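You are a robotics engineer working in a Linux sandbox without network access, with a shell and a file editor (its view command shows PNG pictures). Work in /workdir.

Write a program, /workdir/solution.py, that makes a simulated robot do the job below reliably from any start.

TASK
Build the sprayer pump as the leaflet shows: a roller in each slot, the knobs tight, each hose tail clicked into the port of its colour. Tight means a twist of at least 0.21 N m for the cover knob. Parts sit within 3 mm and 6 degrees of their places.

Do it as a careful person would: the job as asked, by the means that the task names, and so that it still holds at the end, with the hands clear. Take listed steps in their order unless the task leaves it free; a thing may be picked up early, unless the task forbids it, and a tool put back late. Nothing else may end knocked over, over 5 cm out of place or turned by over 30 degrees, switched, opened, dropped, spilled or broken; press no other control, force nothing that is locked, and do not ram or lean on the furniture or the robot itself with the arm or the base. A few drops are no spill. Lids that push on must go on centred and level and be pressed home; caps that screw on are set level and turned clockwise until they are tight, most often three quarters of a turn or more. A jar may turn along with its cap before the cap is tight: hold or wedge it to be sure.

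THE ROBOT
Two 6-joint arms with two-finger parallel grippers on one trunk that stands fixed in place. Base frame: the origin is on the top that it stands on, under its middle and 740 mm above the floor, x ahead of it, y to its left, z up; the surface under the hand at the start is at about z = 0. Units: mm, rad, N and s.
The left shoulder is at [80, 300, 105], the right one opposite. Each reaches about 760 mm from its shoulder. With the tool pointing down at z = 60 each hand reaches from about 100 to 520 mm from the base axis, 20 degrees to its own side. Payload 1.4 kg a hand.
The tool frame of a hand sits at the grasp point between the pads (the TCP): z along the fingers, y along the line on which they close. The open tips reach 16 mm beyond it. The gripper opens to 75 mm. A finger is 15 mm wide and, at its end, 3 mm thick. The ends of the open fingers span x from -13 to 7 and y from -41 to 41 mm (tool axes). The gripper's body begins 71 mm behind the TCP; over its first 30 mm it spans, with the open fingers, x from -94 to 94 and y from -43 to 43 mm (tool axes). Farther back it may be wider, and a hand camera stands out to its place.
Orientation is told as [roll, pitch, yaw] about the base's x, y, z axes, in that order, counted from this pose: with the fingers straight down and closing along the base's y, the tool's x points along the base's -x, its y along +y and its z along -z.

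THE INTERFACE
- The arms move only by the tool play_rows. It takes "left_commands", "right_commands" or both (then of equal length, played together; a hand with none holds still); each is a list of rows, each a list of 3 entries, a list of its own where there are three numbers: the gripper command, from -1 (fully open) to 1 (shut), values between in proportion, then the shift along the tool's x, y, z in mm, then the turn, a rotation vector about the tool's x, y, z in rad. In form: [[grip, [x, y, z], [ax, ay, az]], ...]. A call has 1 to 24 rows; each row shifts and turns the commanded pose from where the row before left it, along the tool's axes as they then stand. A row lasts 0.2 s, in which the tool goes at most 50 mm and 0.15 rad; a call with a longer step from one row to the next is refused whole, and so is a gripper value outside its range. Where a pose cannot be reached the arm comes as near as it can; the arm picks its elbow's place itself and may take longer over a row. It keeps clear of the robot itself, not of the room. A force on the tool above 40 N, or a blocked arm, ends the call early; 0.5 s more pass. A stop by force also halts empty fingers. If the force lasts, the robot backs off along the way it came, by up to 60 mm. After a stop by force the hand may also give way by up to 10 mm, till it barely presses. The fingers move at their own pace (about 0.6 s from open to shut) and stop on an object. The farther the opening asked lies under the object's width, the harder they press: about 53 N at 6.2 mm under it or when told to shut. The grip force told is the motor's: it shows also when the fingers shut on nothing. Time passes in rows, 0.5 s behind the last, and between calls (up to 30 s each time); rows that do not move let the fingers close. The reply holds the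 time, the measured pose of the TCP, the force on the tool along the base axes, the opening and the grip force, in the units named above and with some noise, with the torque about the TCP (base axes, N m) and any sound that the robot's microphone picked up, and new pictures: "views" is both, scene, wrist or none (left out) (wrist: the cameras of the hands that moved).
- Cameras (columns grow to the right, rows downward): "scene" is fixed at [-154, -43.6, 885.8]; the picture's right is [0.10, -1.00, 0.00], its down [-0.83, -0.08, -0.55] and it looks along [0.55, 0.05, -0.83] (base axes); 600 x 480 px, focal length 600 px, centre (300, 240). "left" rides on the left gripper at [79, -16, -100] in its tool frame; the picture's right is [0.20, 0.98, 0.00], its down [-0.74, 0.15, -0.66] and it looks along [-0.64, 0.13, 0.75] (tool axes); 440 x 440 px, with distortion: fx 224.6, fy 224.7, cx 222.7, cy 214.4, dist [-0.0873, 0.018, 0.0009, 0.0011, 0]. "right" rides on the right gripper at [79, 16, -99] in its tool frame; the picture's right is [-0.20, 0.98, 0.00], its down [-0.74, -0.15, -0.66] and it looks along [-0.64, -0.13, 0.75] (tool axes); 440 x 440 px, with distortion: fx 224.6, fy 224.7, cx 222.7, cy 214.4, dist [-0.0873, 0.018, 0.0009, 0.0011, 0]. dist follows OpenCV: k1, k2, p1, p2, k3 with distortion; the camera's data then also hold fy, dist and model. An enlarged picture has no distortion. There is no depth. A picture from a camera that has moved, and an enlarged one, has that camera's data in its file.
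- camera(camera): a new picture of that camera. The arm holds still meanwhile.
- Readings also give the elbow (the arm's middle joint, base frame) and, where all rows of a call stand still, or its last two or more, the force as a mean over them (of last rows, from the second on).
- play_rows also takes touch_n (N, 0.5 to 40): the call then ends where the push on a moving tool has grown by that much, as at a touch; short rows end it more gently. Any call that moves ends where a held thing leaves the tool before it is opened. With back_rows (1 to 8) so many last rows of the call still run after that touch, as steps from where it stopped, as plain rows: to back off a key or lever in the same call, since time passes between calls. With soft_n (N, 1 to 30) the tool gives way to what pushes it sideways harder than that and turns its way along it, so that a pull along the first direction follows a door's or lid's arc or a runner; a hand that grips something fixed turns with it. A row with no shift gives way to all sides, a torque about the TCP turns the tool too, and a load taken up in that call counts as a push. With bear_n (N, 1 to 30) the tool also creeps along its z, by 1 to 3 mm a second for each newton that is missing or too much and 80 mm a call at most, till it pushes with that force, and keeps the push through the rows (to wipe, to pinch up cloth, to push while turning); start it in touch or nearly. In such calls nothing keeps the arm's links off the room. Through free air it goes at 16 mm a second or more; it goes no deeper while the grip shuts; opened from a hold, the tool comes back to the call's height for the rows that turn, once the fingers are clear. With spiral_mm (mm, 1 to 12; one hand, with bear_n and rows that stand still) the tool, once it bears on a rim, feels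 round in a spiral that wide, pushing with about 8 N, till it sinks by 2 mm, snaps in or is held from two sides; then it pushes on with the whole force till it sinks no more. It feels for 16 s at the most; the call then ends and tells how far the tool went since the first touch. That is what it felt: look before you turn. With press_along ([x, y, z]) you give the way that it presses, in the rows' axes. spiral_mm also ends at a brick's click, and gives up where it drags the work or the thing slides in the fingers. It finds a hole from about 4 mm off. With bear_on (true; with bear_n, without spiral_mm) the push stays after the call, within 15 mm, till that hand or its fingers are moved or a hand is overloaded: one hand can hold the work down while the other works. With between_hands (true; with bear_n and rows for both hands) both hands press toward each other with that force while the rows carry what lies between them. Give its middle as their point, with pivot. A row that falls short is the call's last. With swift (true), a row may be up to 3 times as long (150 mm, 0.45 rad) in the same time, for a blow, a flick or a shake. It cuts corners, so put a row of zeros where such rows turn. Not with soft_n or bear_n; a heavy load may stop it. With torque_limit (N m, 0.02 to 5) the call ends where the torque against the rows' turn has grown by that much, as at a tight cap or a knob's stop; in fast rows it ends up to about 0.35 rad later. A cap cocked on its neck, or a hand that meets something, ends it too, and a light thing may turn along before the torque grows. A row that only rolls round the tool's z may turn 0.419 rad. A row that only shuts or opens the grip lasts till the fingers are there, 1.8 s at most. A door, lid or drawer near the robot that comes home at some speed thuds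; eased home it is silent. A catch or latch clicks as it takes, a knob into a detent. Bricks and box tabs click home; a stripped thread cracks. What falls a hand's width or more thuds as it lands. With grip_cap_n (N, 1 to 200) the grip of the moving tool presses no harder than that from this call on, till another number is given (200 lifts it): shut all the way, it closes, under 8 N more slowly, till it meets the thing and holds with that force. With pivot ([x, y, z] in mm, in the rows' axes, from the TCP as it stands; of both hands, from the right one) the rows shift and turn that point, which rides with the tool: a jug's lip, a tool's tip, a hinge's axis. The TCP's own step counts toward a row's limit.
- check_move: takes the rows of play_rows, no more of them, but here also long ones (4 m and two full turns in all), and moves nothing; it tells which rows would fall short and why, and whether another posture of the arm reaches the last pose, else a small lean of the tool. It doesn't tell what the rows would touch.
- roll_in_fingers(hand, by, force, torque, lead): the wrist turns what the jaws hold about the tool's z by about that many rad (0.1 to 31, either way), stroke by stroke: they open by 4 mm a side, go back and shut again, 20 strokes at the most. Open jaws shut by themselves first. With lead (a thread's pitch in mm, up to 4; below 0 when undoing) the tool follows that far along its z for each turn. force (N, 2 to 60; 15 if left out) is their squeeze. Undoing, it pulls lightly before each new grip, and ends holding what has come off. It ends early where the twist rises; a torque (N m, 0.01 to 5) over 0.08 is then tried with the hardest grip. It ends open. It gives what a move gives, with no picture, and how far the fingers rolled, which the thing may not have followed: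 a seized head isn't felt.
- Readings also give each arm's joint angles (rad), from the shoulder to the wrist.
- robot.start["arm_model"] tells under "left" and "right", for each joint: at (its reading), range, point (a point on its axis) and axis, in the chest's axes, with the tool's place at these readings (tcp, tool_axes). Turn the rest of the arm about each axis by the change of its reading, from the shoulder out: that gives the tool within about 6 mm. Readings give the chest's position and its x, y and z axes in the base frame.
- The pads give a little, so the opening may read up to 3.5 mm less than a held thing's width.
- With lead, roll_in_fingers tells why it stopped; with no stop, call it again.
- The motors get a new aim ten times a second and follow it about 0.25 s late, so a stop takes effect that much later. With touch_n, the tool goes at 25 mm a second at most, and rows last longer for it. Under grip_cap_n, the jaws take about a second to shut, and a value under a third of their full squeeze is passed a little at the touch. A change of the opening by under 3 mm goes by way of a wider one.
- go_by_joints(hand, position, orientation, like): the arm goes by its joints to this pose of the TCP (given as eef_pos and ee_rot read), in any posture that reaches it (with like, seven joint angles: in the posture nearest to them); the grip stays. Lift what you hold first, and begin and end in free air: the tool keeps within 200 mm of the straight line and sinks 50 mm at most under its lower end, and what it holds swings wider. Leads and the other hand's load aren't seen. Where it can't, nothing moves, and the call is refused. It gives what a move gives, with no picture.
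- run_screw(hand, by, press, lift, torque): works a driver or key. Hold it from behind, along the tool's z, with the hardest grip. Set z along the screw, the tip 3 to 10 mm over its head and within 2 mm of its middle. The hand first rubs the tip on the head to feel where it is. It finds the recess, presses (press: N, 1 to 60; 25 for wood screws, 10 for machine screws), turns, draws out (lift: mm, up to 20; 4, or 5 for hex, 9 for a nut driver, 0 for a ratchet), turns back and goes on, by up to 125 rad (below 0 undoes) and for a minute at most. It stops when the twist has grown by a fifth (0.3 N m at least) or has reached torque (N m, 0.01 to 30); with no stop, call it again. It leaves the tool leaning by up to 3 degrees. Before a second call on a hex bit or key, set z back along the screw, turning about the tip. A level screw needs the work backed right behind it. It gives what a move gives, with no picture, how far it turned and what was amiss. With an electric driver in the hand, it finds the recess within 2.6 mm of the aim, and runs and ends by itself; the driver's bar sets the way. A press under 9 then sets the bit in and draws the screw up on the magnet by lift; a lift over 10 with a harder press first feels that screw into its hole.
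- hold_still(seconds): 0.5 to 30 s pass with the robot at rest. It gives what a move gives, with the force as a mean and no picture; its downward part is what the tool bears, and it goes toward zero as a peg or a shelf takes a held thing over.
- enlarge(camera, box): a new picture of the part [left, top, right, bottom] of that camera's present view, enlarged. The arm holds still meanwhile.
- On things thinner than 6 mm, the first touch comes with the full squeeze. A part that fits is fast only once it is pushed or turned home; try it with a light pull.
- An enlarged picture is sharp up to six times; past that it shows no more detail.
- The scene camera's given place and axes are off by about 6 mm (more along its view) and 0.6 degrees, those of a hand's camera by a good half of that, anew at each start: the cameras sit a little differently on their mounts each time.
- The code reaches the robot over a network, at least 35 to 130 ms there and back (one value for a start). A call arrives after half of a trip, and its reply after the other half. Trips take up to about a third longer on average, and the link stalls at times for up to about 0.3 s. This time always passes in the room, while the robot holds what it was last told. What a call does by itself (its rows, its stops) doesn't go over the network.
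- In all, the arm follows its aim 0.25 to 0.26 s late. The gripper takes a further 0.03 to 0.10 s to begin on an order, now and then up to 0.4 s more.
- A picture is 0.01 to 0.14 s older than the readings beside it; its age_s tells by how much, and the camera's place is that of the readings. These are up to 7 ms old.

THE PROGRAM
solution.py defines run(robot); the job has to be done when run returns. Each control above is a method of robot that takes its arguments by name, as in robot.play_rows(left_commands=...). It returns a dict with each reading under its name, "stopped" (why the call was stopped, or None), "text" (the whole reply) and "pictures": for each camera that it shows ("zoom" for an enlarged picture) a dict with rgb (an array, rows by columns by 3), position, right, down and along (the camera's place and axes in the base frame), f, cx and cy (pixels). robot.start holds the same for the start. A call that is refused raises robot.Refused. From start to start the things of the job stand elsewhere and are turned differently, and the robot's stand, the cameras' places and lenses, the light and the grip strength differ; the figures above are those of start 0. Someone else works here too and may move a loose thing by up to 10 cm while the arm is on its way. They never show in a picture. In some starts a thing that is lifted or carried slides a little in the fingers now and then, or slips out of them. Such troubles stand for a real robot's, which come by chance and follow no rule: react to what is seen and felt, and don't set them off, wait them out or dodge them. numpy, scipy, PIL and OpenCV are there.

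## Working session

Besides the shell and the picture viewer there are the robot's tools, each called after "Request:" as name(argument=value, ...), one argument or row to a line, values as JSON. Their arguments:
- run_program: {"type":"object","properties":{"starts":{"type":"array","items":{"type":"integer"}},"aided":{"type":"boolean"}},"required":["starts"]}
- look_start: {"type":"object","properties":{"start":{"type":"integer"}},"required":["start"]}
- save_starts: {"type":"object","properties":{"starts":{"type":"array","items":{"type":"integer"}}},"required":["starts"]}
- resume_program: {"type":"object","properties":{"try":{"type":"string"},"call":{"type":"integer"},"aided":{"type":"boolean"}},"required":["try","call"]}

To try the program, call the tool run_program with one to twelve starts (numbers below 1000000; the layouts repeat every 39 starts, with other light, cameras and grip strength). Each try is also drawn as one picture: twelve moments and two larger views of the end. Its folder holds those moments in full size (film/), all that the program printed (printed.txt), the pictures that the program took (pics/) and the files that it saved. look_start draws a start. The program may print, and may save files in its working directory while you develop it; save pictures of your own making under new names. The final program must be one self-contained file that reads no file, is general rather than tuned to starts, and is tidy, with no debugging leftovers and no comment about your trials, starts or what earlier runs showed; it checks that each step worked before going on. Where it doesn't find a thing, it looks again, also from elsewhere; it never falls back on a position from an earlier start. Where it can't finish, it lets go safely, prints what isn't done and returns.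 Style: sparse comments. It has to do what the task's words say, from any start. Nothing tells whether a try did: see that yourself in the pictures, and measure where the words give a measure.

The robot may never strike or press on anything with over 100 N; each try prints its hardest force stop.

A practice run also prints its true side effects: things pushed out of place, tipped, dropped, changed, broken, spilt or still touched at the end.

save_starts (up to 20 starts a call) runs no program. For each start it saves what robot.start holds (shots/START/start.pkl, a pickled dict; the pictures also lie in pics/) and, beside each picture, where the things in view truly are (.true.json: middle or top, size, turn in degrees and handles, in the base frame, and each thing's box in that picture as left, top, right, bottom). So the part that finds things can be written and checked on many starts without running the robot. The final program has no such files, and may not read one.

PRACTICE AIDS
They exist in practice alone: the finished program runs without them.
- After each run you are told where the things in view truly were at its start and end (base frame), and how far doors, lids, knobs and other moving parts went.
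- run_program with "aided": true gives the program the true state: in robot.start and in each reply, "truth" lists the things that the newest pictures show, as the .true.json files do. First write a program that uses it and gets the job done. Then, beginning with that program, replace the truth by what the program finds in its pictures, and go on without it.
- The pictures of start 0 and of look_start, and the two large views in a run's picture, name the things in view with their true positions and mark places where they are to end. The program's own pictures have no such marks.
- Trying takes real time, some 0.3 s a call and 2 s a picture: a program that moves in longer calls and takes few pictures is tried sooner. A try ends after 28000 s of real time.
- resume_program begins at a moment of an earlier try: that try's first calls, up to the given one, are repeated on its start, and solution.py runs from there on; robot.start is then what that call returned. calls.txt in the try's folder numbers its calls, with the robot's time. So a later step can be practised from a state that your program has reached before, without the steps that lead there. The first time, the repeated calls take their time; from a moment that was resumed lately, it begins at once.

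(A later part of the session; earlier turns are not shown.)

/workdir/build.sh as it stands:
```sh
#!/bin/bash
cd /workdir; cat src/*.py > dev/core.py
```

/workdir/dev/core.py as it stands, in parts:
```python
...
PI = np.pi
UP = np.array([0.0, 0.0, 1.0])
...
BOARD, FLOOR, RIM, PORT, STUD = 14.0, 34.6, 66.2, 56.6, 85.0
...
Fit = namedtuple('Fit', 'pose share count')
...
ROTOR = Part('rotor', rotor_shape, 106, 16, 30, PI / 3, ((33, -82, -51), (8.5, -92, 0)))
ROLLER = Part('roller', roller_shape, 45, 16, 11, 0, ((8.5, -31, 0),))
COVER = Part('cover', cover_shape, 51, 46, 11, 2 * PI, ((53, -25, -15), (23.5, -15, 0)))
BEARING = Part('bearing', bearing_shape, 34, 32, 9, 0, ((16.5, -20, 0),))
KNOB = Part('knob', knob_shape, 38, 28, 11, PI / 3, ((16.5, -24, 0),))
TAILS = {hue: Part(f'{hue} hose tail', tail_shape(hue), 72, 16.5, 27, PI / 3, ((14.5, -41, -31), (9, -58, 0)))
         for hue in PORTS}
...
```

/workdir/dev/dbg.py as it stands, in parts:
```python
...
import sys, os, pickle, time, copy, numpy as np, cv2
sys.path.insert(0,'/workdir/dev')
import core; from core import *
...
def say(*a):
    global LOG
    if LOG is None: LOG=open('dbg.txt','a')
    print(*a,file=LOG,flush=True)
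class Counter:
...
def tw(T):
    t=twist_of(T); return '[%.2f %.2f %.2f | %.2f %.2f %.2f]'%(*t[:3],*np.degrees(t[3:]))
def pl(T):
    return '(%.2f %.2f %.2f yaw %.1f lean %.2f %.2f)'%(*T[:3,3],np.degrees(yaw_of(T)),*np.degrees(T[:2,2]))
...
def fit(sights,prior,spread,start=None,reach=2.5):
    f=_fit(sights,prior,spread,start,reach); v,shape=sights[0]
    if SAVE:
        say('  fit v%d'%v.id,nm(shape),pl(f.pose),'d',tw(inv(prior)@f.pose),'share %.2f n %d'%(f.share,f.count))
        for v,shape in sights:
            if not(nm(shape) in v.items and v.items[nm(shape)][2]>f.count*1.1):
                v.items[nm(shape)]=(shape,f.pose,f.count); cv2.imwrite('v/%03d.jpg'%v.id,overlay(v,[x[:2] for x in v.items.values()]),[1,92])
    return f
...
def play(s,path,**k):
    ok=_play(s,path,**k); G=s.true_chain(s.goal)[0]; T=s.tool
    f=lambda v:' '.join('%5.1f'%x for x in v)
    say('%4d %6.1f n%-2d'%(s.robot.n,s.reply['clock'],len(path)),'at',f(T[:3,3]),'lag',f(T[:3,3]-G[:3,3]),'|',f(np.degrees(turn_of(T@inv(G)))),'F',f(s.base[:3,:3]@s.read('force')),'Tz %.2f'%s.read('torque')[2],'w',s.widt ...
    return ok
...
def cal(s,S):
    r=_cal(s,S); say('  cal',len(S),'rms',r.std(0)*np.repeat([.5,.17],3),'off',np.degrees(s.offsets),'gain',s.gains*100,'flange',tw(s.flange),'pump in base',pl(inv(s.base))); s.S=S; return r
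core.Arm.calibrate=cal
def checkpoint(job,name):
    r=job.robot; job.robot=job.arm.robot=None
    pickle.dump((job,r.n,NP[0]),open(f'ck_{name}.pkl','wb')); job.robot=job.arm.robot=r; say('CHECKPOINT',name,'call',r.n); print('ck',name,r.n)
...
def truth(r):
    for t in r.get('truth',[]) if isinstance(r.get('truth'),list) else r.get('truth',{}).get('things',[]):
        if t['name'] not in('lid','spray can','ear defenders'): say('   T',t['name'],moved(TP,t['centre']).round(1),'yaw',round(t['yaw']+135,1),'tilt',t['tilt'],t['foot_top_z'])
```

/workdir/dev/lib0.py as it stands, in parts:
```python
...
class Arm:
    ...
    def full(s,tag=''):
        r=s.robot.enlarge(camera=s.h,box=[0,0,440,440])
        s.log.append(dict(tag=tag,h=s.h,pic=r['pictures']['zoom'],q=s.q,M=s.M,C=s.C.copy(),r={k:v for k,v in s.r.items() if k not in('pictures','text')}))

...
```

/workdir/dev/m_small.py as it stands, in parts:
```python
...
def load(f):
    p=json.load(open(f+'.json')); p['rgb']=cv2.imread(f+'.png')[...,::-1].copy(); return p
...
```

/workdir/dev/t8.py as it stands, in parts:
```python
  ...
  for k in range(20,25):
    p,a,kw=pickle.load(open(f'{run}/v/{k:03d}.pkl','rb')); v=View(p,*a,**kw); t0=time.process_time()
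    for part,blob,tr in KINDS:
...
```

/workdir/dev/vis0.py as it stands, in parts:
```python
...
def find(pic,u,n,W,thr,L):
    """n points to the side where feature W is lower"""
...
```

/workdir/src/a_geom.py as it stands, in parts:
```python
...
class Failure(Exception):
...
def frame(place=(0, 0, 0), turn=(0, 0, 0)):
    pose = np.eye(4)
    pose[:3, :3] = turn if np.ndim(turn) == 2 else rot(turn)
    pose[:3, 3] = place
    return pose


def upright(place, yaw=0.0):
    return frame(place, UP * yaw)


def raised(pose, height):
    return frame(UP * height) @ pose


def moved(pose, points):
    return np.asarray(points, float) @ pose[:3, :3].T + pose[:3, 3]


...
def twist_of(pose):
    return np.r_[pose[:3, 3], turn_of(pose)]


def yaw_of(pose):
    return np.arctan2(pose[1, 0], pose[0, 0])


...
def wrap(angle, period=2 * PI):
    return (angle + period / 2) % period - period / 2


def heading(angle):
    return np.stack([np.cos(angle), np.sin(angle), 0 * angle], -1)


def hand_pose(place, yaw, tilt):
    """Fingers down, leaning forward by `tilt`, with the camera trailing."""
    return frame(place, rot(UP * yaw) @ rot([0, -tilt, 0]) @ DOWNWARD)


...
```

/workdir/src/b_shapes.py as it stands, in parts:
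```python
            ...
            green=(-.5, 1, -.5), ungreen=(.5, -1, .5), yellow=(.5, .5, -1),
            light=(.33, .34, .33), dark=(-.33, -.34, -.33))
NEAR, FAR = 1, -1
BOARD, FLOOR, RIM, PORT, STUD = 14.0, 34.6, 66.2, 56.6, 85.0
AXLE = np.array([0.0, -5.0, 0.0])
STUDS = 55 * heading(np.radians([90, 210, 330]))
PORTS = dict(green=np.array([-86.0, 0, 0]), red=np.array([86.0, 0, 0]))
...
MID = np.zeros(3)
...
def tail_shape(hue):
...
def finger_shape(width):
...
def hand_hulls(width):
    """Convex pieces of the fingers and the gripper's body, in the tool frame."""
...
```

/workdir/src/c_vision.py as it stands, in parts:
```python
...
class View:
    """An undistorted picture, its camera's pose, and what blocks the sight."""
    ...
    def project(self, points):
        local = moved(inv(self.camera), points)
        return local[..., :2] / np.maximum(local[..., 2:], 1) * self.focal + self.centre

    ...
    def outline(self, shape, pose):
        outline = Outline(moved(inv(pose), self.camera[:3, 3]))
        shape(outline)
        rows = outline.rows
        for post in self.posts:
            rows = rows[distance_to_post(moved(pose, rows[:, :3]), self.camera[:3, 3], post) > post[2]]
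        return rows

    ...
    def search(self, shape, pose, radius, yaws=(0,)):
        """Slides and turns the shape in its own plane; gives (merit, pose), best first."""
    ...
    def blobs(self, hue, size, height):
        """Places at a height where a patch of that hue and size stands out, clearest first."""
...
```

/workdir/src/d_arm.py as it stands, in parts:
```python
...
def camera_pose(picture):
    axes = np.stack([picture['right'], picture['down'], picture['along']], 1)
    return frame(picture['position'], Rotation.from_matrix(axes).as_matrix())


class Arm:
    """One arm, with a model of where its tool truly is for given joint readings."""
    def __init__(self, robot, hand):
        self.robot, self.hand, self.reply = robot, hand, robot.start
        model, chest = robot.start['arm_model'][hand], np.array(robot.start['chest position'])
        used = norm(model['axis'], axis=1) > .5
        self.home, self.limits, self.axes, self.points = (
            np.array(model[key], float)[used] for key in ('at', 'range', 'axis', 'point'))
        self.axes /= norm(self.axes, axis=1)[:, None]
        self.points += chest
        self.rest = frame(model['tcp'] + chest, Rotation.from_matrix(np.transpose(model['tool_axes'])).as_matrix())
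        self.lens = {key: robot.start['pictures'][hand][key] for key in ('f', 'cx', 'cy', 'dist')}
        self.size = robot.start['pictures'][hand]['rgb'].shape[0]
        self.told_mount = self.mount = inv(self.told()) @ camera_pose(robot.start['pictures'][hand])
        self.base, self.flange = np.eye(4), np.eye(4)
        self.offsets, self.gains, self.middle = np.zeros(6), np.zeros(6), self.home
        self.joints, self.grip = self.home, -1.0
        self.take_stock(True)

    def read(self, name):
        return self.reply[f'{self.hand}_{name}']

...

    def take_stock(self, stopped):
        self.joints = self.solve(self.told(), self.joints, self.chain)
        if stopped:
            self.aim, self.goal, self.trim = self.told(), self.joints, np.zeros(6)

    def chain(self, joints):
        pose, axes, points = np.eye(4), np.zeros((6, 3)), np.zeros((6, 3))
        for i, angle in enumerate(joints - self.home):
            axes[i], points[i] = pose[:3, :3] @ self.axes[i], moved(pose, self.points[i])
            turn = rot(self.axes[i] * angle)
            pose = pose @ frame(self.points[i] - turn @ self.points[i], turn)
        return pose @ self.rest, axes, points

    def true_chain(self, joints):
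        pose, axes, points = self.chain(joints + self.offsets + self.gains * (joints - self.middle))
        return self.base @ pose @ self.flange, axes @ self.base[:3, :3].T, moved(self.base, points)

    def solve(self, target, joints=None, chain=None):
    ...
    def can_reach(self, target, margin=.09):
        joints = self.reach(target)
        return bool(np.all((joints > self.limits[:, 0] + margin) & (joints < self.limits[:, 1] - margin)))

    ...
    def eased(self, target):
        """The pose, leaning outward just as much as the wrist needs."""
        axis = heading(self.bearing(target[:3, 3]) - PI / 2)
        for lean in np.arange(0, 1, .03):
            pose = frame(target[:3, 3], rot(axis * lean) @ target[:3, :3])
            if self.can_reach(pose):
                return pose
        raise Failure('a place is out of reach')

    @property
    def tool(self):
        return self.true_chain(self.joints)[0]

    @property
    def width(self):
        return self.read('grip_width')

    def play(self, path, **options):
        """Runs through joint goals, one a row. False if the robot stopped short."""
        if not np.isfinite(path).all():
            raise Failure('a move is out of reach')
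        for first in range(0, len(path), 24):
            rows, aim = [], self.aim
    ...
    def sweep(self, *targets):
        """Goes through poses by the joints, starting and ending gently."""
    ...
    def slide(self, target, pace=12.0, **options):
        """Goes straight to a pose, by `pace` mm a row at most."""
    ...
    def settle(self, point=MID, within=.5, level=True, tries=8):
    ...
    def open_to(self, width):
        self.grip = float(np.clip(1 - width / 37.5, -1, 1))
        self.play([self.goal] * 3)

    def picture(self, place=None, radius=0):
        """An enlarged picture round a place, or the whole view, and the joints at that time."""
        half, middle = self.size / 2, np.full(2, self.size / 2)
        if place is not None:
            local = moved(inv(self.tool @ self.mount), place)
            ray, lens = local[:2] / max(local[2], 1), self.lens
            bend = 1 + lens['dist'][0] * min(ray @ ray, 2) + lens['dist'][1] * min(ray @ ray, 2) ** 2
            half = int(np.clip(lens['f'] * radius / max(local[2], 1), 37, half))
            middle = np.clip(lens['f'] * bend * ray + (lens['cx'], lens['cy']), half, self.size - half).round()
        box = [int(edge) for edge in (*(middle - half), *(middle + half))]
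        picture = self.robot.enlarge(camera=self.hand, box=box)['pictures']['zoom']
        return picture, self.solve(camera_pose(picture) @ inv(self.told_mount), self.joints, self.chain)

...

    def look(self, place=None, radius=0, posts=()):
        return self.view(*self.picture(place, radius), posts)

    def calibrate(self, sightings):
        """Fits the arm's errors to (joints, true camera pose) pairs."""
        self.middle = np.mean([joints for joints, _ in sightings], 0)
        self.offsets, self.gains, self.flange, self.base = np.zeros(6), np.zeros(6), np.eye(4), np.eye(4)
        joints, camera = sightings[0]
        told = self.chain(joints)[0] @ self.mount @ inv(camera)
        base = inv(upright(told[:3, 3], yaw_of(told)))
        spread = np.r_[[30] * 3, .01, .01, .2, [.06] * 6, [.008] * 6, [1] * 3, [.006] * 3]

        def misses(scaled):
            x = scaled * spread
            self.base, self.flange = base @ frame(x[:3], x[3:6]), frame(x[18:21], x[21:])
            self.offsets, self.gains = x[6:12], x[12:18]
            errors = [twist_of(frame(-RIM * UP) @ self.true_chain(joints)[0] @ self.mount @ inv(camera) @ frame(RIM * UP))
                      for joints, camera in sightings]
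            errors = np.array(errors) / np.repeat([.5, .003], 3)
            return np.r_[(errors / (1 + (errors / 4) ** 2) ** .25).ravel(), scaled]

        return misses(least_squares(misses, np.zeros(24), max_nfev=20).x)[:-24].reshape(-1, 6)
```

```bash
cd /workdir; cat > dev/t9.py <<'E'
import sys,glob; sys.path.insert(0,'/workdir/dev')
import dbg; from dbg import *; dbg.SAVE=False
KINDS=[(ROTOR,[(-184.6,57.6)]),(ROLLER,[(u,v) for u in(-265,-215,-165) for v in(-37,-89)]),(COVER,[(204,42.5)]),
(BEARING,[(-60,-112)]),(KNOB,[(150,-82),(211,-82),(274,-82)]),(TAILS['green'],[(10,-113)]),(TAILS['red'],[(70,-113)])]
for run in sys.argv[1:]:
  job,_,_=pickle.load(open(run+'/ck_cal.pkl','rb')); arm=job.arm; S=arm.S
  obs=[]; prev=S[-1][0]
  for k in range(20,25):
    p,a,kw=pickle.load(open(f'{run}/v/{k:03d}.pkl','rb')); v=View(p,*a,**kw)
    q=arm.solve(camera_pose(p)@inv(arm.told_mount),arm.home,arm.chain); s=np.clip((q-prev)/.01,-1,1); prev=q
    for part,tr in KINDS:
      for t in tr:
        P=upright((*t,part.top))
        if len(v.outline(part.shape,P))<8: continue
        u=v.project(P[:3,3])
        if u.min()<30 or u.max()>410: continue
        f=fit([(v,part.shape)],v.search(part.shape,P,14)[0][1],(5,.01,.02,.15),reach=3)
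        if f.share>.7 and f.count>25: obs.append((q,s,moved(inv(v.camera),f.pose[:3,3]),P[:3,3],part.name,k))
  Q=np.array([q for q,_ in S]); sg=np.clip(np.diff(Q,axis=0,prepend=Q[:1])/.01,-1,1); mid=Q.mean(0)
  for name,gs,ss,bs,ls in (('gain',.008,0,0,.01),('none',0,0,0,.01),('back',0,0,.003,.01),('back+sag',0,.02,.003,.01),('back+sag level',0,.02,.003,.002),('back+gain',.008,0,.003,.01),('all level',.003,.02,.003,.002)):
    spread=np.r_[[30]*3,ls,ls,.2,[.06]*6,[gs]*6,[1]*3,[.006]*3,[ss]*6,[bs]*6]
    base0=inv(upright(inv(arm.base)[:3,3],yaw_of(inv(arm.base))))
    def cam(x,q,s):
        pose,axes,points=arm.chain(q)
        lever=(axes*np.cross(pose[:3,3]-points,-UP)).sum(1)/400
        return base0@frame(x[:3],x[3:6])@arm.chain(q+x[6:12]+x[12:18]*(q-mid)+x[24:30]*lever-x[30:36]*s)[0]@frame(x[18:21],x[21:24])@arm.mount
    def misses(z):
        x=z*spread
        e=np.array([twist_of(frame(-RIM*UP)@cam(x,q,s)@inv(c)@frame(RIM*UP)) for (q,c),s in zip(S,sg)])/np.repeat([.5,.003],3)
        return np.r_[(e/(1+(e/4)**2)**.25).ravel(),z]
    z=least_squares(misses,np.zeros(36),max_nfev=20).x; x=z*spread
    r=misses(z)[:-36].reshape(-1,6)
    E=[]
    for q,s,l,t,n,k in obs:
        C=cam(x,q,s); ray=C[:3,:3]@l; E.append((C[:3,3]+ray*(t[2]-C[2,3])/ray[2]-t)[:2])
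    E=np.array(E)
    print(run[-7:],'%-15s'%name,'rms',r.std(0)*np.repeat([.5,.17],3),'survey rms',np.sqrt((E**2).mean(0)),'max %.1f'%norm(E,axis=1).max(),'sag',np.degrees(x[24:30]),'back',np.degrees(x[30:36]))
E
python3 dev/t9.py runs/011_start0 runs/011_start1 runs/011_start5
```

```text
_start0 gain            rms [0.88 0.46 0.59 0.16 0.09 0.2 ] survey rms [4.79 2.85] max 8.2 sag [0. 0. 0. 0. 0. 0.] back [0. 0. 0. 0. 0. 0.]
_start0 none            rms [0.89 0.45 0.64 0.17 0.09 0.21] survey rms [5.13 2.02] max 7.6 sag [0. 0. 0. 0. 0. 0.] back [0. 0. 0. 0. 0. 0.]
_start0 back            rms [0.48 0.29 0.5  0.13 0.05 0.09] survey rms [1.04 2.24] max 4.6 sag [-0. -0. -0.  0.  0.  0.] back [0.17 0.1  0.1  0.08 0.11 0.12]
_start0 back+sag        rms [0.48 0.27 0.48 0.13 0.05 0.1 ] survey rms [1.1  2.34] max 4.6 sag [ 0.    0.17 -0.56  0.16 -0.63 -0.02] back [0.17 0.1  0.1  0.09 0.11 0.12]
_start0 back+sag level  rms [0.49 0.27 0.52 0.13 0.08 0.11] survey rms [1.33 2.9 ] max 6.3 sag [ 0.    0.23 -0.66  0.16 -0.61 -0.03] back [0.17 0.1  0.11 0.09 0.12 0.13]
_start0 back+gain       rms [0.47 0.22 0.48 0.12 0.06 0.09] survey rms [1.05 2.28] max 4.5 sag [-0.  0.  0.  0.  0. -0.] back [0.17 0.1  0.1  0.1  0.1  0.12]
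_start0 all level       rms [0.49 0.26 0.51 0.13 0.08 0.11] survey rms [1.34 2.94] max 6.5 sag [ 0.    0.21 -0.63  0.19 -0.62 -0.  ] back [0.17 0.11 0.11 0.09 0.12 0.14]
_start1 gain            rms [0.87 0.26 0.23 0.1  0.12 0.14] survey rms [3.21 2.51] max 7.5 sag [0. 0. 0. 0. 0. 0.] back [0. 0. 0. 0. 0. 0.]
_start1 none            rms [0.88 0.29 0.25 0.11 0.13 0.15] survey rms [3.51 2.01] max 6.2 sag [0. 0. 0. 0. 0. 0.] back [0. 0. 0. 0. 0. 0.]
_start1 back            rms [0.51 0.18 0.16 0.09 0.09 0.08] survey rms [1.56 3.44] max 8.0 sag [ 0. -0.  0.  0.  0.  0.] back [ 0.14  0.01 -0.05  0.03  0.11  0.03]
_start1 back+sag        rms [0.51 0.19 0.15 0.07 0.09 0.08] survey rms [1.67 3.49] max 8.1 sag [-0.    0.06  0.01  0.42  0.37 -0.04] back [ 0.14  0.02 -0.05  0.02  0.1   0.03]
_start1 back+sag level  rms [0.5  0.19 0.18 0.08 0.1  0.08] survey rms [1.81 3.7 ] max 9.2 sag [ 0.    0.06 -0.    0.41  0.4  -0.04] back [ 0.14  0.01 -0.05  0.02  0.1   0.03]
_start1 back+gain       rms [0.51 0.17 0.16 0.08 0.09 0.07] survey rms [1.63 3.24] max 7.5 sag [ 0.  0. -0.  0.  0.  0.] back [ 0.15  0.01 -0.05  0.02  0.1   0.04]
_start1 all level       rms [0.5  0.19 0.18 0.08 0.1  0.08] survey rms [1.82 3.64] max 9.1 sag [-0.    0.08 -0.02  0.42  0.37 -0.02] back [ 0.14  0.01 -0.05  0.01  0.1   0.04]
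_start5 gain            rms [0.57 0.18 0.31 0.11 0.11 0.1 ] survey rms [4.74 2.83] max 8.8 sag [0. 0. 0. 0. 0. 0.] back [0. 0. 0. 0. 0. 0.]
_start5 none            rms [0.6  0.26 0.37 0.13 0.12 0.14] survey rms [5.3  1.87] max 8.2 sag [0. 0. 0. 0. 0. 0.] back [0. 0. 0. 0. 0. 0.]
_start5 back            rms [0.33 0.12 0.3  0.08 0.08 0.06] survey rms [1.41 3.51] max 6.6 sag [ 0. -0. -0. -0.  0.  0.] back [0.13 0.04 0.01 0.08 0.09 0.01]
_start5 back+sag        rms [0.33 0.11 0.28 0.08 0.08 0.06] survey rms [1.37 3.74] max 7.1 sag [ 0.    0.36  0.02 -0.18 -0.07  0.  ] back [0.12 0.05 0.01 0.08 0.09 0.01]
_start5 back+sag level  rms [0.29 0.1  0.44 0.09 0.12 0.07] survey rms [1.74 5.64] max 11.9 sag [ 0.    0.39 -0.01 -0.31 -0.07 -0.01] back [0.12 0.06 0.03 0.1  0.1  0.03]
_start5 back+gain       rms [0.32 0.1  0.29 0.07 0.08 0.05] survey rms [1.47 4.02] max 7.9 sag [-0.  0.  0. -0.  0. -0.] back [0.11 0.04 0.01 0.08 0.09 0.01]
_start5 all level       rms [0.29 0.1  0.44 0.09 0.11 0.07] survey rms [1.76 5.7 ] max 12.1 sag [ 0.    0.39 -0.   -0.3  -0.07  0.  ] back [0.12 0.06 0.03 0.1  0.1  0.03]
```

```bash
cd /workdir; python3 - <<'E'
s=open('src/d_arm.py').read()
s=s.replace('''        self.offsets, self.gains, self.middle = np.zeros(6), np.zeros(6), self.home
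        self.joints, self.grip = self.home, -1.0
''','''        self.offsets, self.backlash, self.side = np.zeros(6), np.zeros(6), np.zeros(6)
        self.motors, self.grip = self.home, -1.0
''')
s=s.replace('''    def take_stock(self, stopped):
        self.joints = self.solve(self.told(), self.joints, self.chain)
        if stopped:
            self.aim, self.goal, self.trim = self.told(), self.joints, np.zeros(6)
''','''    def note(self, told):
        """Tracks the motors, and the side of its backlash on which each one lies."""
        motors = self.solve(told, self.motors, self.chain)
        self.side, self.motors = np.clip(self.side + (motors - self.motors) / .0025, -1, 1), motors

    def take_stock(self, stopped):
        self.note(self.told())
        if stopped:
            self.aim, self.goal, self.trim = self.told(), self.joints, self.motors - self.joints
''')
s=s.replace("self.chain(joints + self.offsets + self.gains * (joints - self.middle))","self.chain(joints + self.offsets)")
s=s.replace('''    @property
    def tool(self):''','''    @property
    def joints(self):
        return self.motors - self.backlash * self.side

    @property
    def tool(self):''')
a=s.index('    def picture(self')
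s=s[:a]+'''    def look(self, place=None, radius=0, posts=()):
        """An enlarged picture round a place, or the whole view."""
        half, middle = self.size / 2, np.full(2, self.size / 2)
        if place is not None:
            local = moved(inv(self.tool @ self.mount), place)
            ray, lens = local[:2] / max(local[2], 1), self.lens
            bend = 1 + lens['dist'][0] * min(ray @ ray, 2) + lens['dist'][1] * min(ray @ ray, 2) ** 2
            half = int(np.clip(lens['f'] * radius / max(local[2], 1), 37, half))
            middle = np.clip(lens['f'] * bend * ray + (lens['cx'], lens['cy']), half, self.size - half).round()
        box = [int(edge) for edge in (*(middle - half), *(middle + half))]
        picture = self.robot.enlarge(camera=self.hand, box=box)['pictures']['zoom']
        self.note(camera_pose(picture) @ inv(self.told_mount))
        tool = self.tool
        return View(picture, tool @ self.mount, [moved(tool, hull) for hull in hand_hulls(self.width)], posts)

    def calibrate(self, sightings):
        """Fits the arm's errors to (motors, backlash sides, true camera pose) sightings."""
        motors, _, camera = sightings[0]
        told = self.chain(motors)[0] @ self.mount @ inv(camera)
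        base, rim = inv(upright(told[:3, 3], yaw_of(told))), frame(RIM * UP)
        spread = np.r_[[30] * 3, .01, .01, .2, [.06] * 6, [.0012] * 6, [1] * 3, [.006] * 3]

        def misses(scaled):
            x = scaled * spread
            self.base, self.flange = base @ frame(x[:3], x[3:6]), frame(x[18:21], x[21:])
            self.offsets, self.backlash = x[6:12], np.abs(.0015 + x[12:18])
            errors = [twist_of(inv(rim) @ self.true_chain(motors - self.backlash * side)[0] @ self.mount @ inv(camera) @ rim)
                      for motors, side, camera in sightings]
            errors = np.array(errors) / np.repeat([.4, .002], 3)
            return np.r_[(errors / (1 + (errors / 4) ** 2) ** .25).ravel(), scaled]

        return misses(least_squares(misses, np.zeros(24), max_nfev=20).x)[:-24].reshape(-1, 6)

'''
open('src/d_arm.py','w').write(s)

s=open('src/b_shapes.py').read()
s=s.replace("light=(.33, .34, .33), dark=(-.33, -.34, -.33))","pale=(0, 0, 1), light=(.33, .34, .33), dark=(-.33, -.34, -.33))")
open('src/b_shapes.py','w').write(s)
E
cat > src/e_job.py <<'E'
# ---------------------------------------------------------------- parts

# Each part's frame sits in the middle of its top. top: that height on the board; seated: in the pump;
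# depth: how far down the fingertips reach; period: its symmetry; bulk: enclosing cylinders
# (radius, low, high); patch: its (hue, size, z) from afar; edges: outline points that prove it.
Part = namedtuple('Part', 'name count shape top seated width depth period bulk patch edges')
ROTOR = Part('rotor', 1, rotor_shape, 106, 116.5, 16, 30, PI / 3,
             ((33, -82, -51), (8.5, -92, 0)), ('dark', 18, -66), 70)
ROLLER = Part('roller', 6, roller_shape, 45, 65.6, 16, 10, 0, ((8.5, -31, 0),), ('pale', 6, -9), 25)
COVER = Part('cover', 1, cover_shape, 51, 89.3, 46, 11, 2 * PI,
             ((53, -25, -15), (23.5, -15, 0)), ('pale', 25, -13), 110)
BEARING = Part('bearing', 1, bearing_shape, 34, 94.3, 32, 9, 0, ((16.5, -20, 0),), ('ungreen', 9, -2), 65)
KNOB = Part('knob', 3, knob_shape, 38, 98.3, 28, 11, PI / 3, ((16.5, -24, 0),), ('dark', 9, -6), 50)
TAILS = {hue: Part(f'{hue} hose tail', 1, tail_shape(hue), 72, 97.3, 16.5, 27, PI / 3,
                   ((14.5, -41, -31), (9, -58, 0)), (hue, 9, -27), 40) for hue in PORTS}
PARTS = (ROTOR, ROLLER, COVER, BEARING, KNOB, *TAILS.values())
HOUSING = [(0, 0, 48, 0, RIM), *((x, y, 4.5, 0, STUD) for x, y, _ in STUDS),
           *((x, y, 10, 0, RIM) for x, y, _ in STUDS), *((x, y, 15.5, 0, PORT) for x, y, _ in PORTS.values())]
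TIP = 16.0


class Thing:
    def __init__(self, part, pose):
        self.part, self.pose = part, pose

    @property
    def place(self):
        return self.pose[:3, 3]

    @property
    def length(self):
        return -min(low for _, low, _ in self.part.bulk)

    @property
    def posts(self):
        centres = [moved(self.pose, UP * (low + high) / 2) for _, low, high in self.part.bulk]
        return [(x, y, radius, z - (high - low) / 2, z + (high - low) / 2)
                for (x, y, z), (radius, low, high) in zip(centres, self.part.bulk)]


def grasp_of(part, yaw, tilt):
    """The tool's pose in the part's frame."""
    return hand_pose(-part.depth * UP, yaw, tilt) @ frame(-TIP * UP)


def clearance(tool, width, posts):
    corners = np.array(hand_hulls(width)[:4])
    shares = np.linspace(0, 1, 8)[:, None, None, None]
    rims = np.concatenate([corners, (corners + corners[:, [2, 3, 0, 1, 6, 7, 4, 5]]) / 2], 1)
    points = moved(tool, (shares * rims[:, [0, 1, 2, 3, 8, 9]] + (1 - shares) * rims[:, [4, 5, 6, 7, 12, 13]]).reshape(-1, 1, 3))
    posts = np.array(posts)
    return np.maximum(norm(points[..., :2] - posts[:, :2], axis=2) - posts[:, 2], points[..., 2] - posts[:, 4]).min()


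def seek(view, part, place, radius, yaws=None):
    """The best fit of an upright part near a place."""
    yaws = np.arange(0, part.period + 1e-6, .2) if yaws is None else yaws
    finds = [find for find in view.search(part.shape, upright(place), radius, yaws)[:2] if find[0] > .15]
    fits = [fit([(view, part.shape)], pose, (5, 3, .02, .15), reach=3) for _, pose in finds]
    return max(fits, key=lambda found: found.count, default=Fit(upright(place), 0, 0))


def proven(found, part):
    return found.share > .62 and found.count >= part.edges


# ---------------------------------------------------------------- the job

def park(arm):
    """Lifts the idle hand and swings it to its own side."""
    foot, bearing = arm.points[0] * (1, 1, 0), arm.bearing(arm.tool[:3, 3])
    arm.sweep(*(arm.eased(hand_pose(foot + 200 * heading(yaw) + 260 * UP, yaw, 0))
                for yaw in (bearing, .35 * np.sign(foot[1]))))


class Job:
    def __init__(self, robot):
        self.robot, self.arm = robot, Arm(robot, 'left')
        self.loose, self.fitted = [], []
        self.held, self.hold = None, np.eye(4)

    def lookout(self, bearing, radius=290, height=200):
        arm = self.arm
        foot = moved(arm.base, arm.points[0]) * (1, 1, 0)
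        return arm.eased(hand_pose(foot + radius * heading(bearing) + height * UP, bearing, 0))

    def sighting(self, view, finds):
        fits = [fit([(view, empty_pump_shape)], pose, (10, 10, .06, .1), reach=7)
                for _, pose in sorted(finds, key=lambda find: -find[0])[:2]]
        best = max(fits, key=lambda found: found.count, default=None)
        if best and best.share > .62 and best.count > 130:
            pump = fit([(view, empty_pump_shape)], best.pose, (10, 10, .1, .1), reach=1.5).pose
            return [(self.arm.motors, self.arm.side, inv(pump) @ view.camera)]
        return []

    def find_pump(self):
        arm = self.arm
        for radius in (290, 220):
            for bearing in np.array([-.6, -.2, -1., .2, -1.4]):
                arm.sweep(self.lookout(bearing, radius))
                view = arm.look()
                for place in view.blobs('blue', 35, 40)[:3]:
                    finds = view.search(empty_pump_shape, upright(place * (1, 1, 0)), 60, np.arange(48) * PI / 24)
                    sightings = self.sighting(view, finds)
                    if sightings:
                        return arm.calibrate(sightings)
        raise Failure('the pump housing was not found')

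    def calibrate(self):
        """Looks at the pump from all round, and at the fingertips, to learn the arm's errors."""
        arm, sightings, fingers = self.arm, [], []
        bearing = arm.bearing(MID)
        for turn, tilt, back, side, height in (
                (0, .2, 20, 0, 185), (0, .3, 0, -20, 150), (-.6, .15, 10, 50, 150), (-1.3, .1, 0, 0, 160),
                (-.7, .3, -30, -50, 170), (0, 0, 90, -70, 150), (0, .1, 70, 70, 135), (0, .4, -30, 90, 190),
                (.6, .3, -20, 50, 165), (1.3, .1, 0, 0, 150), (.6, .1, 20, -50, 140), (0, 0, 40, 0, 125)):
            place = -back * heading(bearing + turn) + side * heading(bearing + PI / 2) + height * UP
            arm.sweep(arm.eased(hand_pose(place, bearing + turn, tilt)))
            view = arm.look(45 * UP, 125)
            sightings += self.sighting(view, view.search(empty_pump_shape, np.eye(4), 24, (-.1, 0, .1)))
            if sightings:
                arm.calibrate(sightings)
            if abs(turn) > .5 and side <= 0:
                fingers += [self.finger_sight(width) for width in (20, 75)]
        if len(sightings) < 6:
            raise Failure('the pump housing was not seen well enough')
        self.find_fingers(fingers)
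        arm.calibrate(sightings)

    def finger_sight(self, width):
        arm = self.arm
        arm.open_to(width)
        view = arm.look(arm.tool[:3, 3], 52)
        view.camera, view.free[5:-5, 5:-5] = arm.mount, 1
        return view, finger_shape(arm.width)

    def find_fingers(self, sights):
        starts = [view.search(shape, np.eye(4), 9)[0][1] for view, shape in sights]
        best = max((fit(sights, np.eye(4), (4, 4, .005, .005), start, 2) for start in starts), key=lambda found: found.count)
        if best.share > .4:
            self.arm.mount = inv(best.pose) @ self.arm.mount

    def missing(self, part):
        return part.count - sum(thing.part is part for thing in self.loose + self.fitted)

    def spot(self, view):
        """Takes note of the parts in a view that are not yet known."""
        def free(place, room):
            on_pump = abs(place[0]) < 110 and abs(place[1]) < 50
            return not on_pump and norm(place) < 450 and all(norm((place - thing.place)[:2]) > room for thing in self.loose)

        for part in PARTS:
            hue, size, z = part.patch
            for place in [place for place in view.blobs(hue, size, part.top + z) if free(place, 15)][:part.count + 3]:
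                if self.missing(part):
                    found = seek(view, part, place - z * UP, 1.3 * size + 4)
                    if proven(found, part) and free(found.pose[:3, 3], 15):
                        self.loose.append(Thing(part, upright((*found.pose[:2, 3], part.top), yaw_of(found.pose))))

    def survey(self):
        arm = self.arm
        for radius, turns in ((290, (.45, 0, -.4, -.75, .8)), (350, (.65, .25, -.2, -.6)), (220, (-.7, -.2, .3, .8))):
            for turn in turns:
                if any(map(self.missing, PARTS)):
                    self.travel(self.lookout(arm.bearing(MID) + turn, radius))
                    self.spot(arm.look(moved(arm.tool @ arm.mount, (0, -42, 100)), 54))

    def posts(self, but=None):
        return HOUSING + [post for thing in self.loose + self.fitted if thing is not but for post in thing.posts]

    def screens(self, but=None):
        return [post for thing in self.loose + self.fitted if thing is not but for post in thing.posts]

    def travel(self, target):
        """Goes to a pose, passing over everything on the board."""
        arm = self.arm
        low = moved(self.hold, -self.held.length * UP) if self.held else TIP * UP
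        ceiling = max(post[4] for post in self.posts(self.held)) + 22
        ends = [(pose, ceiling - moved(pose, low)[2]) for pose in (arm.tool, target)]
        if not arm.sweep(*(arm.eased(raised(pose, rise)) for pose, rise in ends if rise > 0), target):
            raise Failure('the arm was stopped on its way')

    def holds(self, thing, pose, rise, tilt):
        """The (cost, yaw) of each way to stand at a part's pose and above it."""
        arm, posts, options = self.arm, self.posts(thing), []
        for yaw in np.arange(48) * PI / 24:
            tool = pose @ grasp_of(thing.part, yaw, tilt)
            swing = abs(wrap(yaw_of(pose) + yaw - arm.bearing(pose[:3, 3])))
            room = min(clearance(tool, thing.part.width + gap, posts) for gap in (0, 10)) if swing < 2.1 else 0
            if room > 1 and arm.can_reach(raised(tool, rise)) and arm.can_reach(tool):
                options.append((swing + max(0, 6 - room), yaw))
        return options

    def plan(self, thing, seat, rise):
        """Chooses a grasp, and the seat turned to suit it, that the arm reaches at both ends."""
        period, plans = thing.part.period, []
        for tilt in np.arange(0, .5, .07):
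            starts = self.holds(thing, thing.pose, 30, tilt)
            ends = self.holds(thing, seat, rise, tilt) if starts else []
            plans += [(6 * tilt + start_cost + end_cost, tilt, start, end) for start_cost, start in starts
                      for end_cost, end in ends if not period or abs(wrap(end - start, period)) < .01]
            if plans and min(plans)[0] < 6 * tilt + .8:
                break
        if not plans:
            raise Failure(f'no way to hold the {thing.part.name}')
        _, tilt, start, end = min(plans)
        return grasp_of(thing.part, start, tilt), seat @ upright(MID, end - start)

    def gaze(self, thing):
        radius = max(radius for radius, _, _ in thing.part.bulk)
        return self.arm.look(moved(thing.pose, -.5 * thing.length * UP), .5 * thing.length + radius + 8, self.screens(thing))

    def pick(self, thing, grasp):
        arm, part = self.arm, thing.part
        arm.grip = 1 - min(75, part.width + 22) / 37.5
        self.travel(arm.eased(raised(thing.pose @ grasp, part.depth + 45)))
        view = self.gaze(thing)
        found = seek(view, part, thing.place, 14, yaw_of(thing.pose) + np.array([0, -.1, .1][:3 if part.period else 1]))
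        if not proven(found, part):
            raise Failure('not seen')
        sights, thing.pose = [(view, part.shape)], upright(found.pose[:3, 3], yaw_of(found.pose))
        for height in (part.depth + 6, 0):
            arm.slide(arm.eased(raised(thing.pose @ grasp, height)))
            arm.settle(TIP * UP, .8)
            view = self.gaze(thing)
            sights.append((view, part.shape))
            both = fit(sights, thing.pose, (3, 3, .005, .05))
            near = fit(sights[-1:], both.pose, (1, .3, .005, .03))
            fit(sights[-1:], both.pose, (3, 3, .005, .03))
            thing.pose = upright(near.pose[:3, 3], yaw_of(near.pose))
        arm.slide(thing.pose @ grasp)
        arm.settle(TIP * UP, .6)
        arm.open_to(0)
        self.held, self.hold = thing, inv(arm.tool) @ thing.pose
        arm.slide(raised(arm.tool, 30), pace=8)
        self.check_hold()

    def check_hold(self):
        thing = self.held
        thing.pose = self.arm.tool @ self.hold
        found = fit([(self.gaze(thing), thing.part.shape)], thing.pose, (1, 1, .02, .05))
        thing.pose, self.hold = found.pose, inv(self.arm.tool) @ found.pose
        return found


E
./build.sh
python3 - <<'E'
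s=open('/workdir/dev/dbg.py').read()
s=s.replace("'gain',s.gains*100","'back',np.degrees(s.backlash)").replace("np.repeat([.5,.17],3)","np.repeat([.4,.115],3)")
s=s.replace("'w',s.width","'s0 %.1f'%s.side[0],'w',s.width")
open('/workdir/dev/dbg.py','w').write(s)
E
cat > solution.py <<'E'
import sys; sys.path.insert(0,'/workdir/dev')
from dbg import *
def run(robot):
    robot=Counter(robot); t=time.time()
    park(Arm(robot,'right'))
    job=Job(robot); job.find_pump(); job.calibrate(); arm=job.arm
    say('mount',tw(inv(job.arm.told_mount)@job.arm.mount),job.arm.mount[:3,3])
    for i in range(5):
        arm.play([arm.goal]); r=arm.reply; say([r['left_'+k] for k in('eef_pos','ee_rot','joint angles','elbow')],arm.motors*1000)
    for i in range(3):
        arm.look(); say(arm.motors*1000)
    say('cpu',time.process_time())
    job.survey(); say('cpu',time.process_time())
    for t in job.loose: say(t.part.name,pl(t.pose))
    checkpoint(job,'survey')
    rotor=[t for t in job.loose if t.part is ROTOR][0]
    grasp,seat=job.plan(rotor,upright(AXLE+ROTOR.seated*UP),50); say('plan',tw(grasp),pl(seat),'cpu',time.process_time())
    job.pick(rotor,grasp); say('hold',tw(grasp@job.hold)); truth(arm.reply)
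    checkpoint(job,'rotor')
    job.travel(arm.eased(raised(seat,60)@inv(job.hold))); arm.settle()
    job.check_hold(); say('hold',tw(grasp@job.hold))
    v=arm.look(45*UP,125,rotor.posts); fit([(v,pump_shape)],np.eye(4),(3,2,.01,.02))
E
```

```text
(no output)
```

Request:
run_program(
  starts=[0],
  aided=true,
)

```text
start 0: the program crashed; ended at 118 s after 68 calls; force stops 0; side effects: none; picture: runs/012_start0/film.png
truly, at the start (base frame, mm): rotor middle [537.0, 134.0, 60.0], turned -135.0 degrees; roller middle [527.0, 258.0, 30.0], turned -135.0 degrees; roller middle [491.0, 223.0, 30.0], turned -135.0 degrees; roller middle [456.0, 187.0, 30.0], turned -135.0 degrees; roller middle [490.0, 295.0, 30.0], turned -135.0 degrees; roller middle [455.0, 260.0, 30.0], turned -135.0 degrees; roller middle [419.0, 224.0, 30.0], turned -135.0 degrees; pump cover middle [261.0, -140.0, 39.0], turned -135.0 degrees; bearing middle [329.0, 166.0, 24.0], turned -135.0 degrees; cover knob middle [202.0, -4.0, 26.0], turned -135.0 degrees; cover knob middle [158.0, -47.0, 26.0], turned -135.0 degrees; cover knob middle [114.0, -91.0, 26.0], turned -135.0 degrees; green hose tail middle [279.0, 117.0, 43.0], turned -135.0 degrees; red hose tail middle [237.0, 74.0, 43.0], turned -135.0 degrees; lid middle [315.0, -428.0, 173.0], turned -135.0 degrees; spray can middle [315.0, -428.0, 89.0], turned -135.0 degrees
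truly, at the end (base frame, mm): rotor middle [537.0, 134.0, 60.0], turned -135.0 degrees; roller middle [527.0, 258.0, 30.0], turned -135.0 degrees; roller middle [456.0, 187.0, 30.0], turned -135.0 degrees; roller middle [490.0, 295.0, 30.0], turned -135.0 degrees; roller middle [455.0, 260.0, 30.0], turned -135.0 degrees; roller middle [419.0, 224.0, 30.0], turned -135.0 degrees; pump cover middle [261.0, -140.0, 39.0], turned -135.0 degrees; bearing middle [329.0, 166.0, 24.0], turned -135.0 degrees; cover knob middle [202.0, -4.0, 26.0], turned -135.0 degrees; cover knob middle [158.0, -47.0, 26.0], turned -135.0 degrees; cover knob middle [114.0, -91.0, 26.0], turned -135.0 degrees; green hose tail middle [279.0, 117.0, 43.0], turned -135.0 degrees; red hose tail middle [237.0, 74.0, 43.0], turned -135.0 degrees; lid middle [315.0, -428.0, 173.0], turned -135.0 degrees; pump body middle [370.0, 40.0, 49.0], turned -135.0 degrees; spray can middle [315.0, -428.0, 89.0], turned -135.0 degrees
Traceback (most recent call last):
  File "solution.py", line 15, in run
    checkpoint(job,'survey')
    ~~~~~~~~~~^^^^^^^^^^^^^^
  File "/workdir/dev/dbg.py", line 64, in checkpoint
    pickle.dump((job,r.n,NP[0]),open(f'ck_{name}.pkl','wb')); job.robot=job.arm.robot=r; say('CHECKPOINT',name,'call',r.n); print('ck',name,r.n)
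    ~~~~~~~~~~~^^^^^^^^^^^^^^^^^^^^^^^^^^^^^^^^^^^^^^^^^^^^^
AttributeError: Can't get local object 'tail_shape.<locals>.shape'
```

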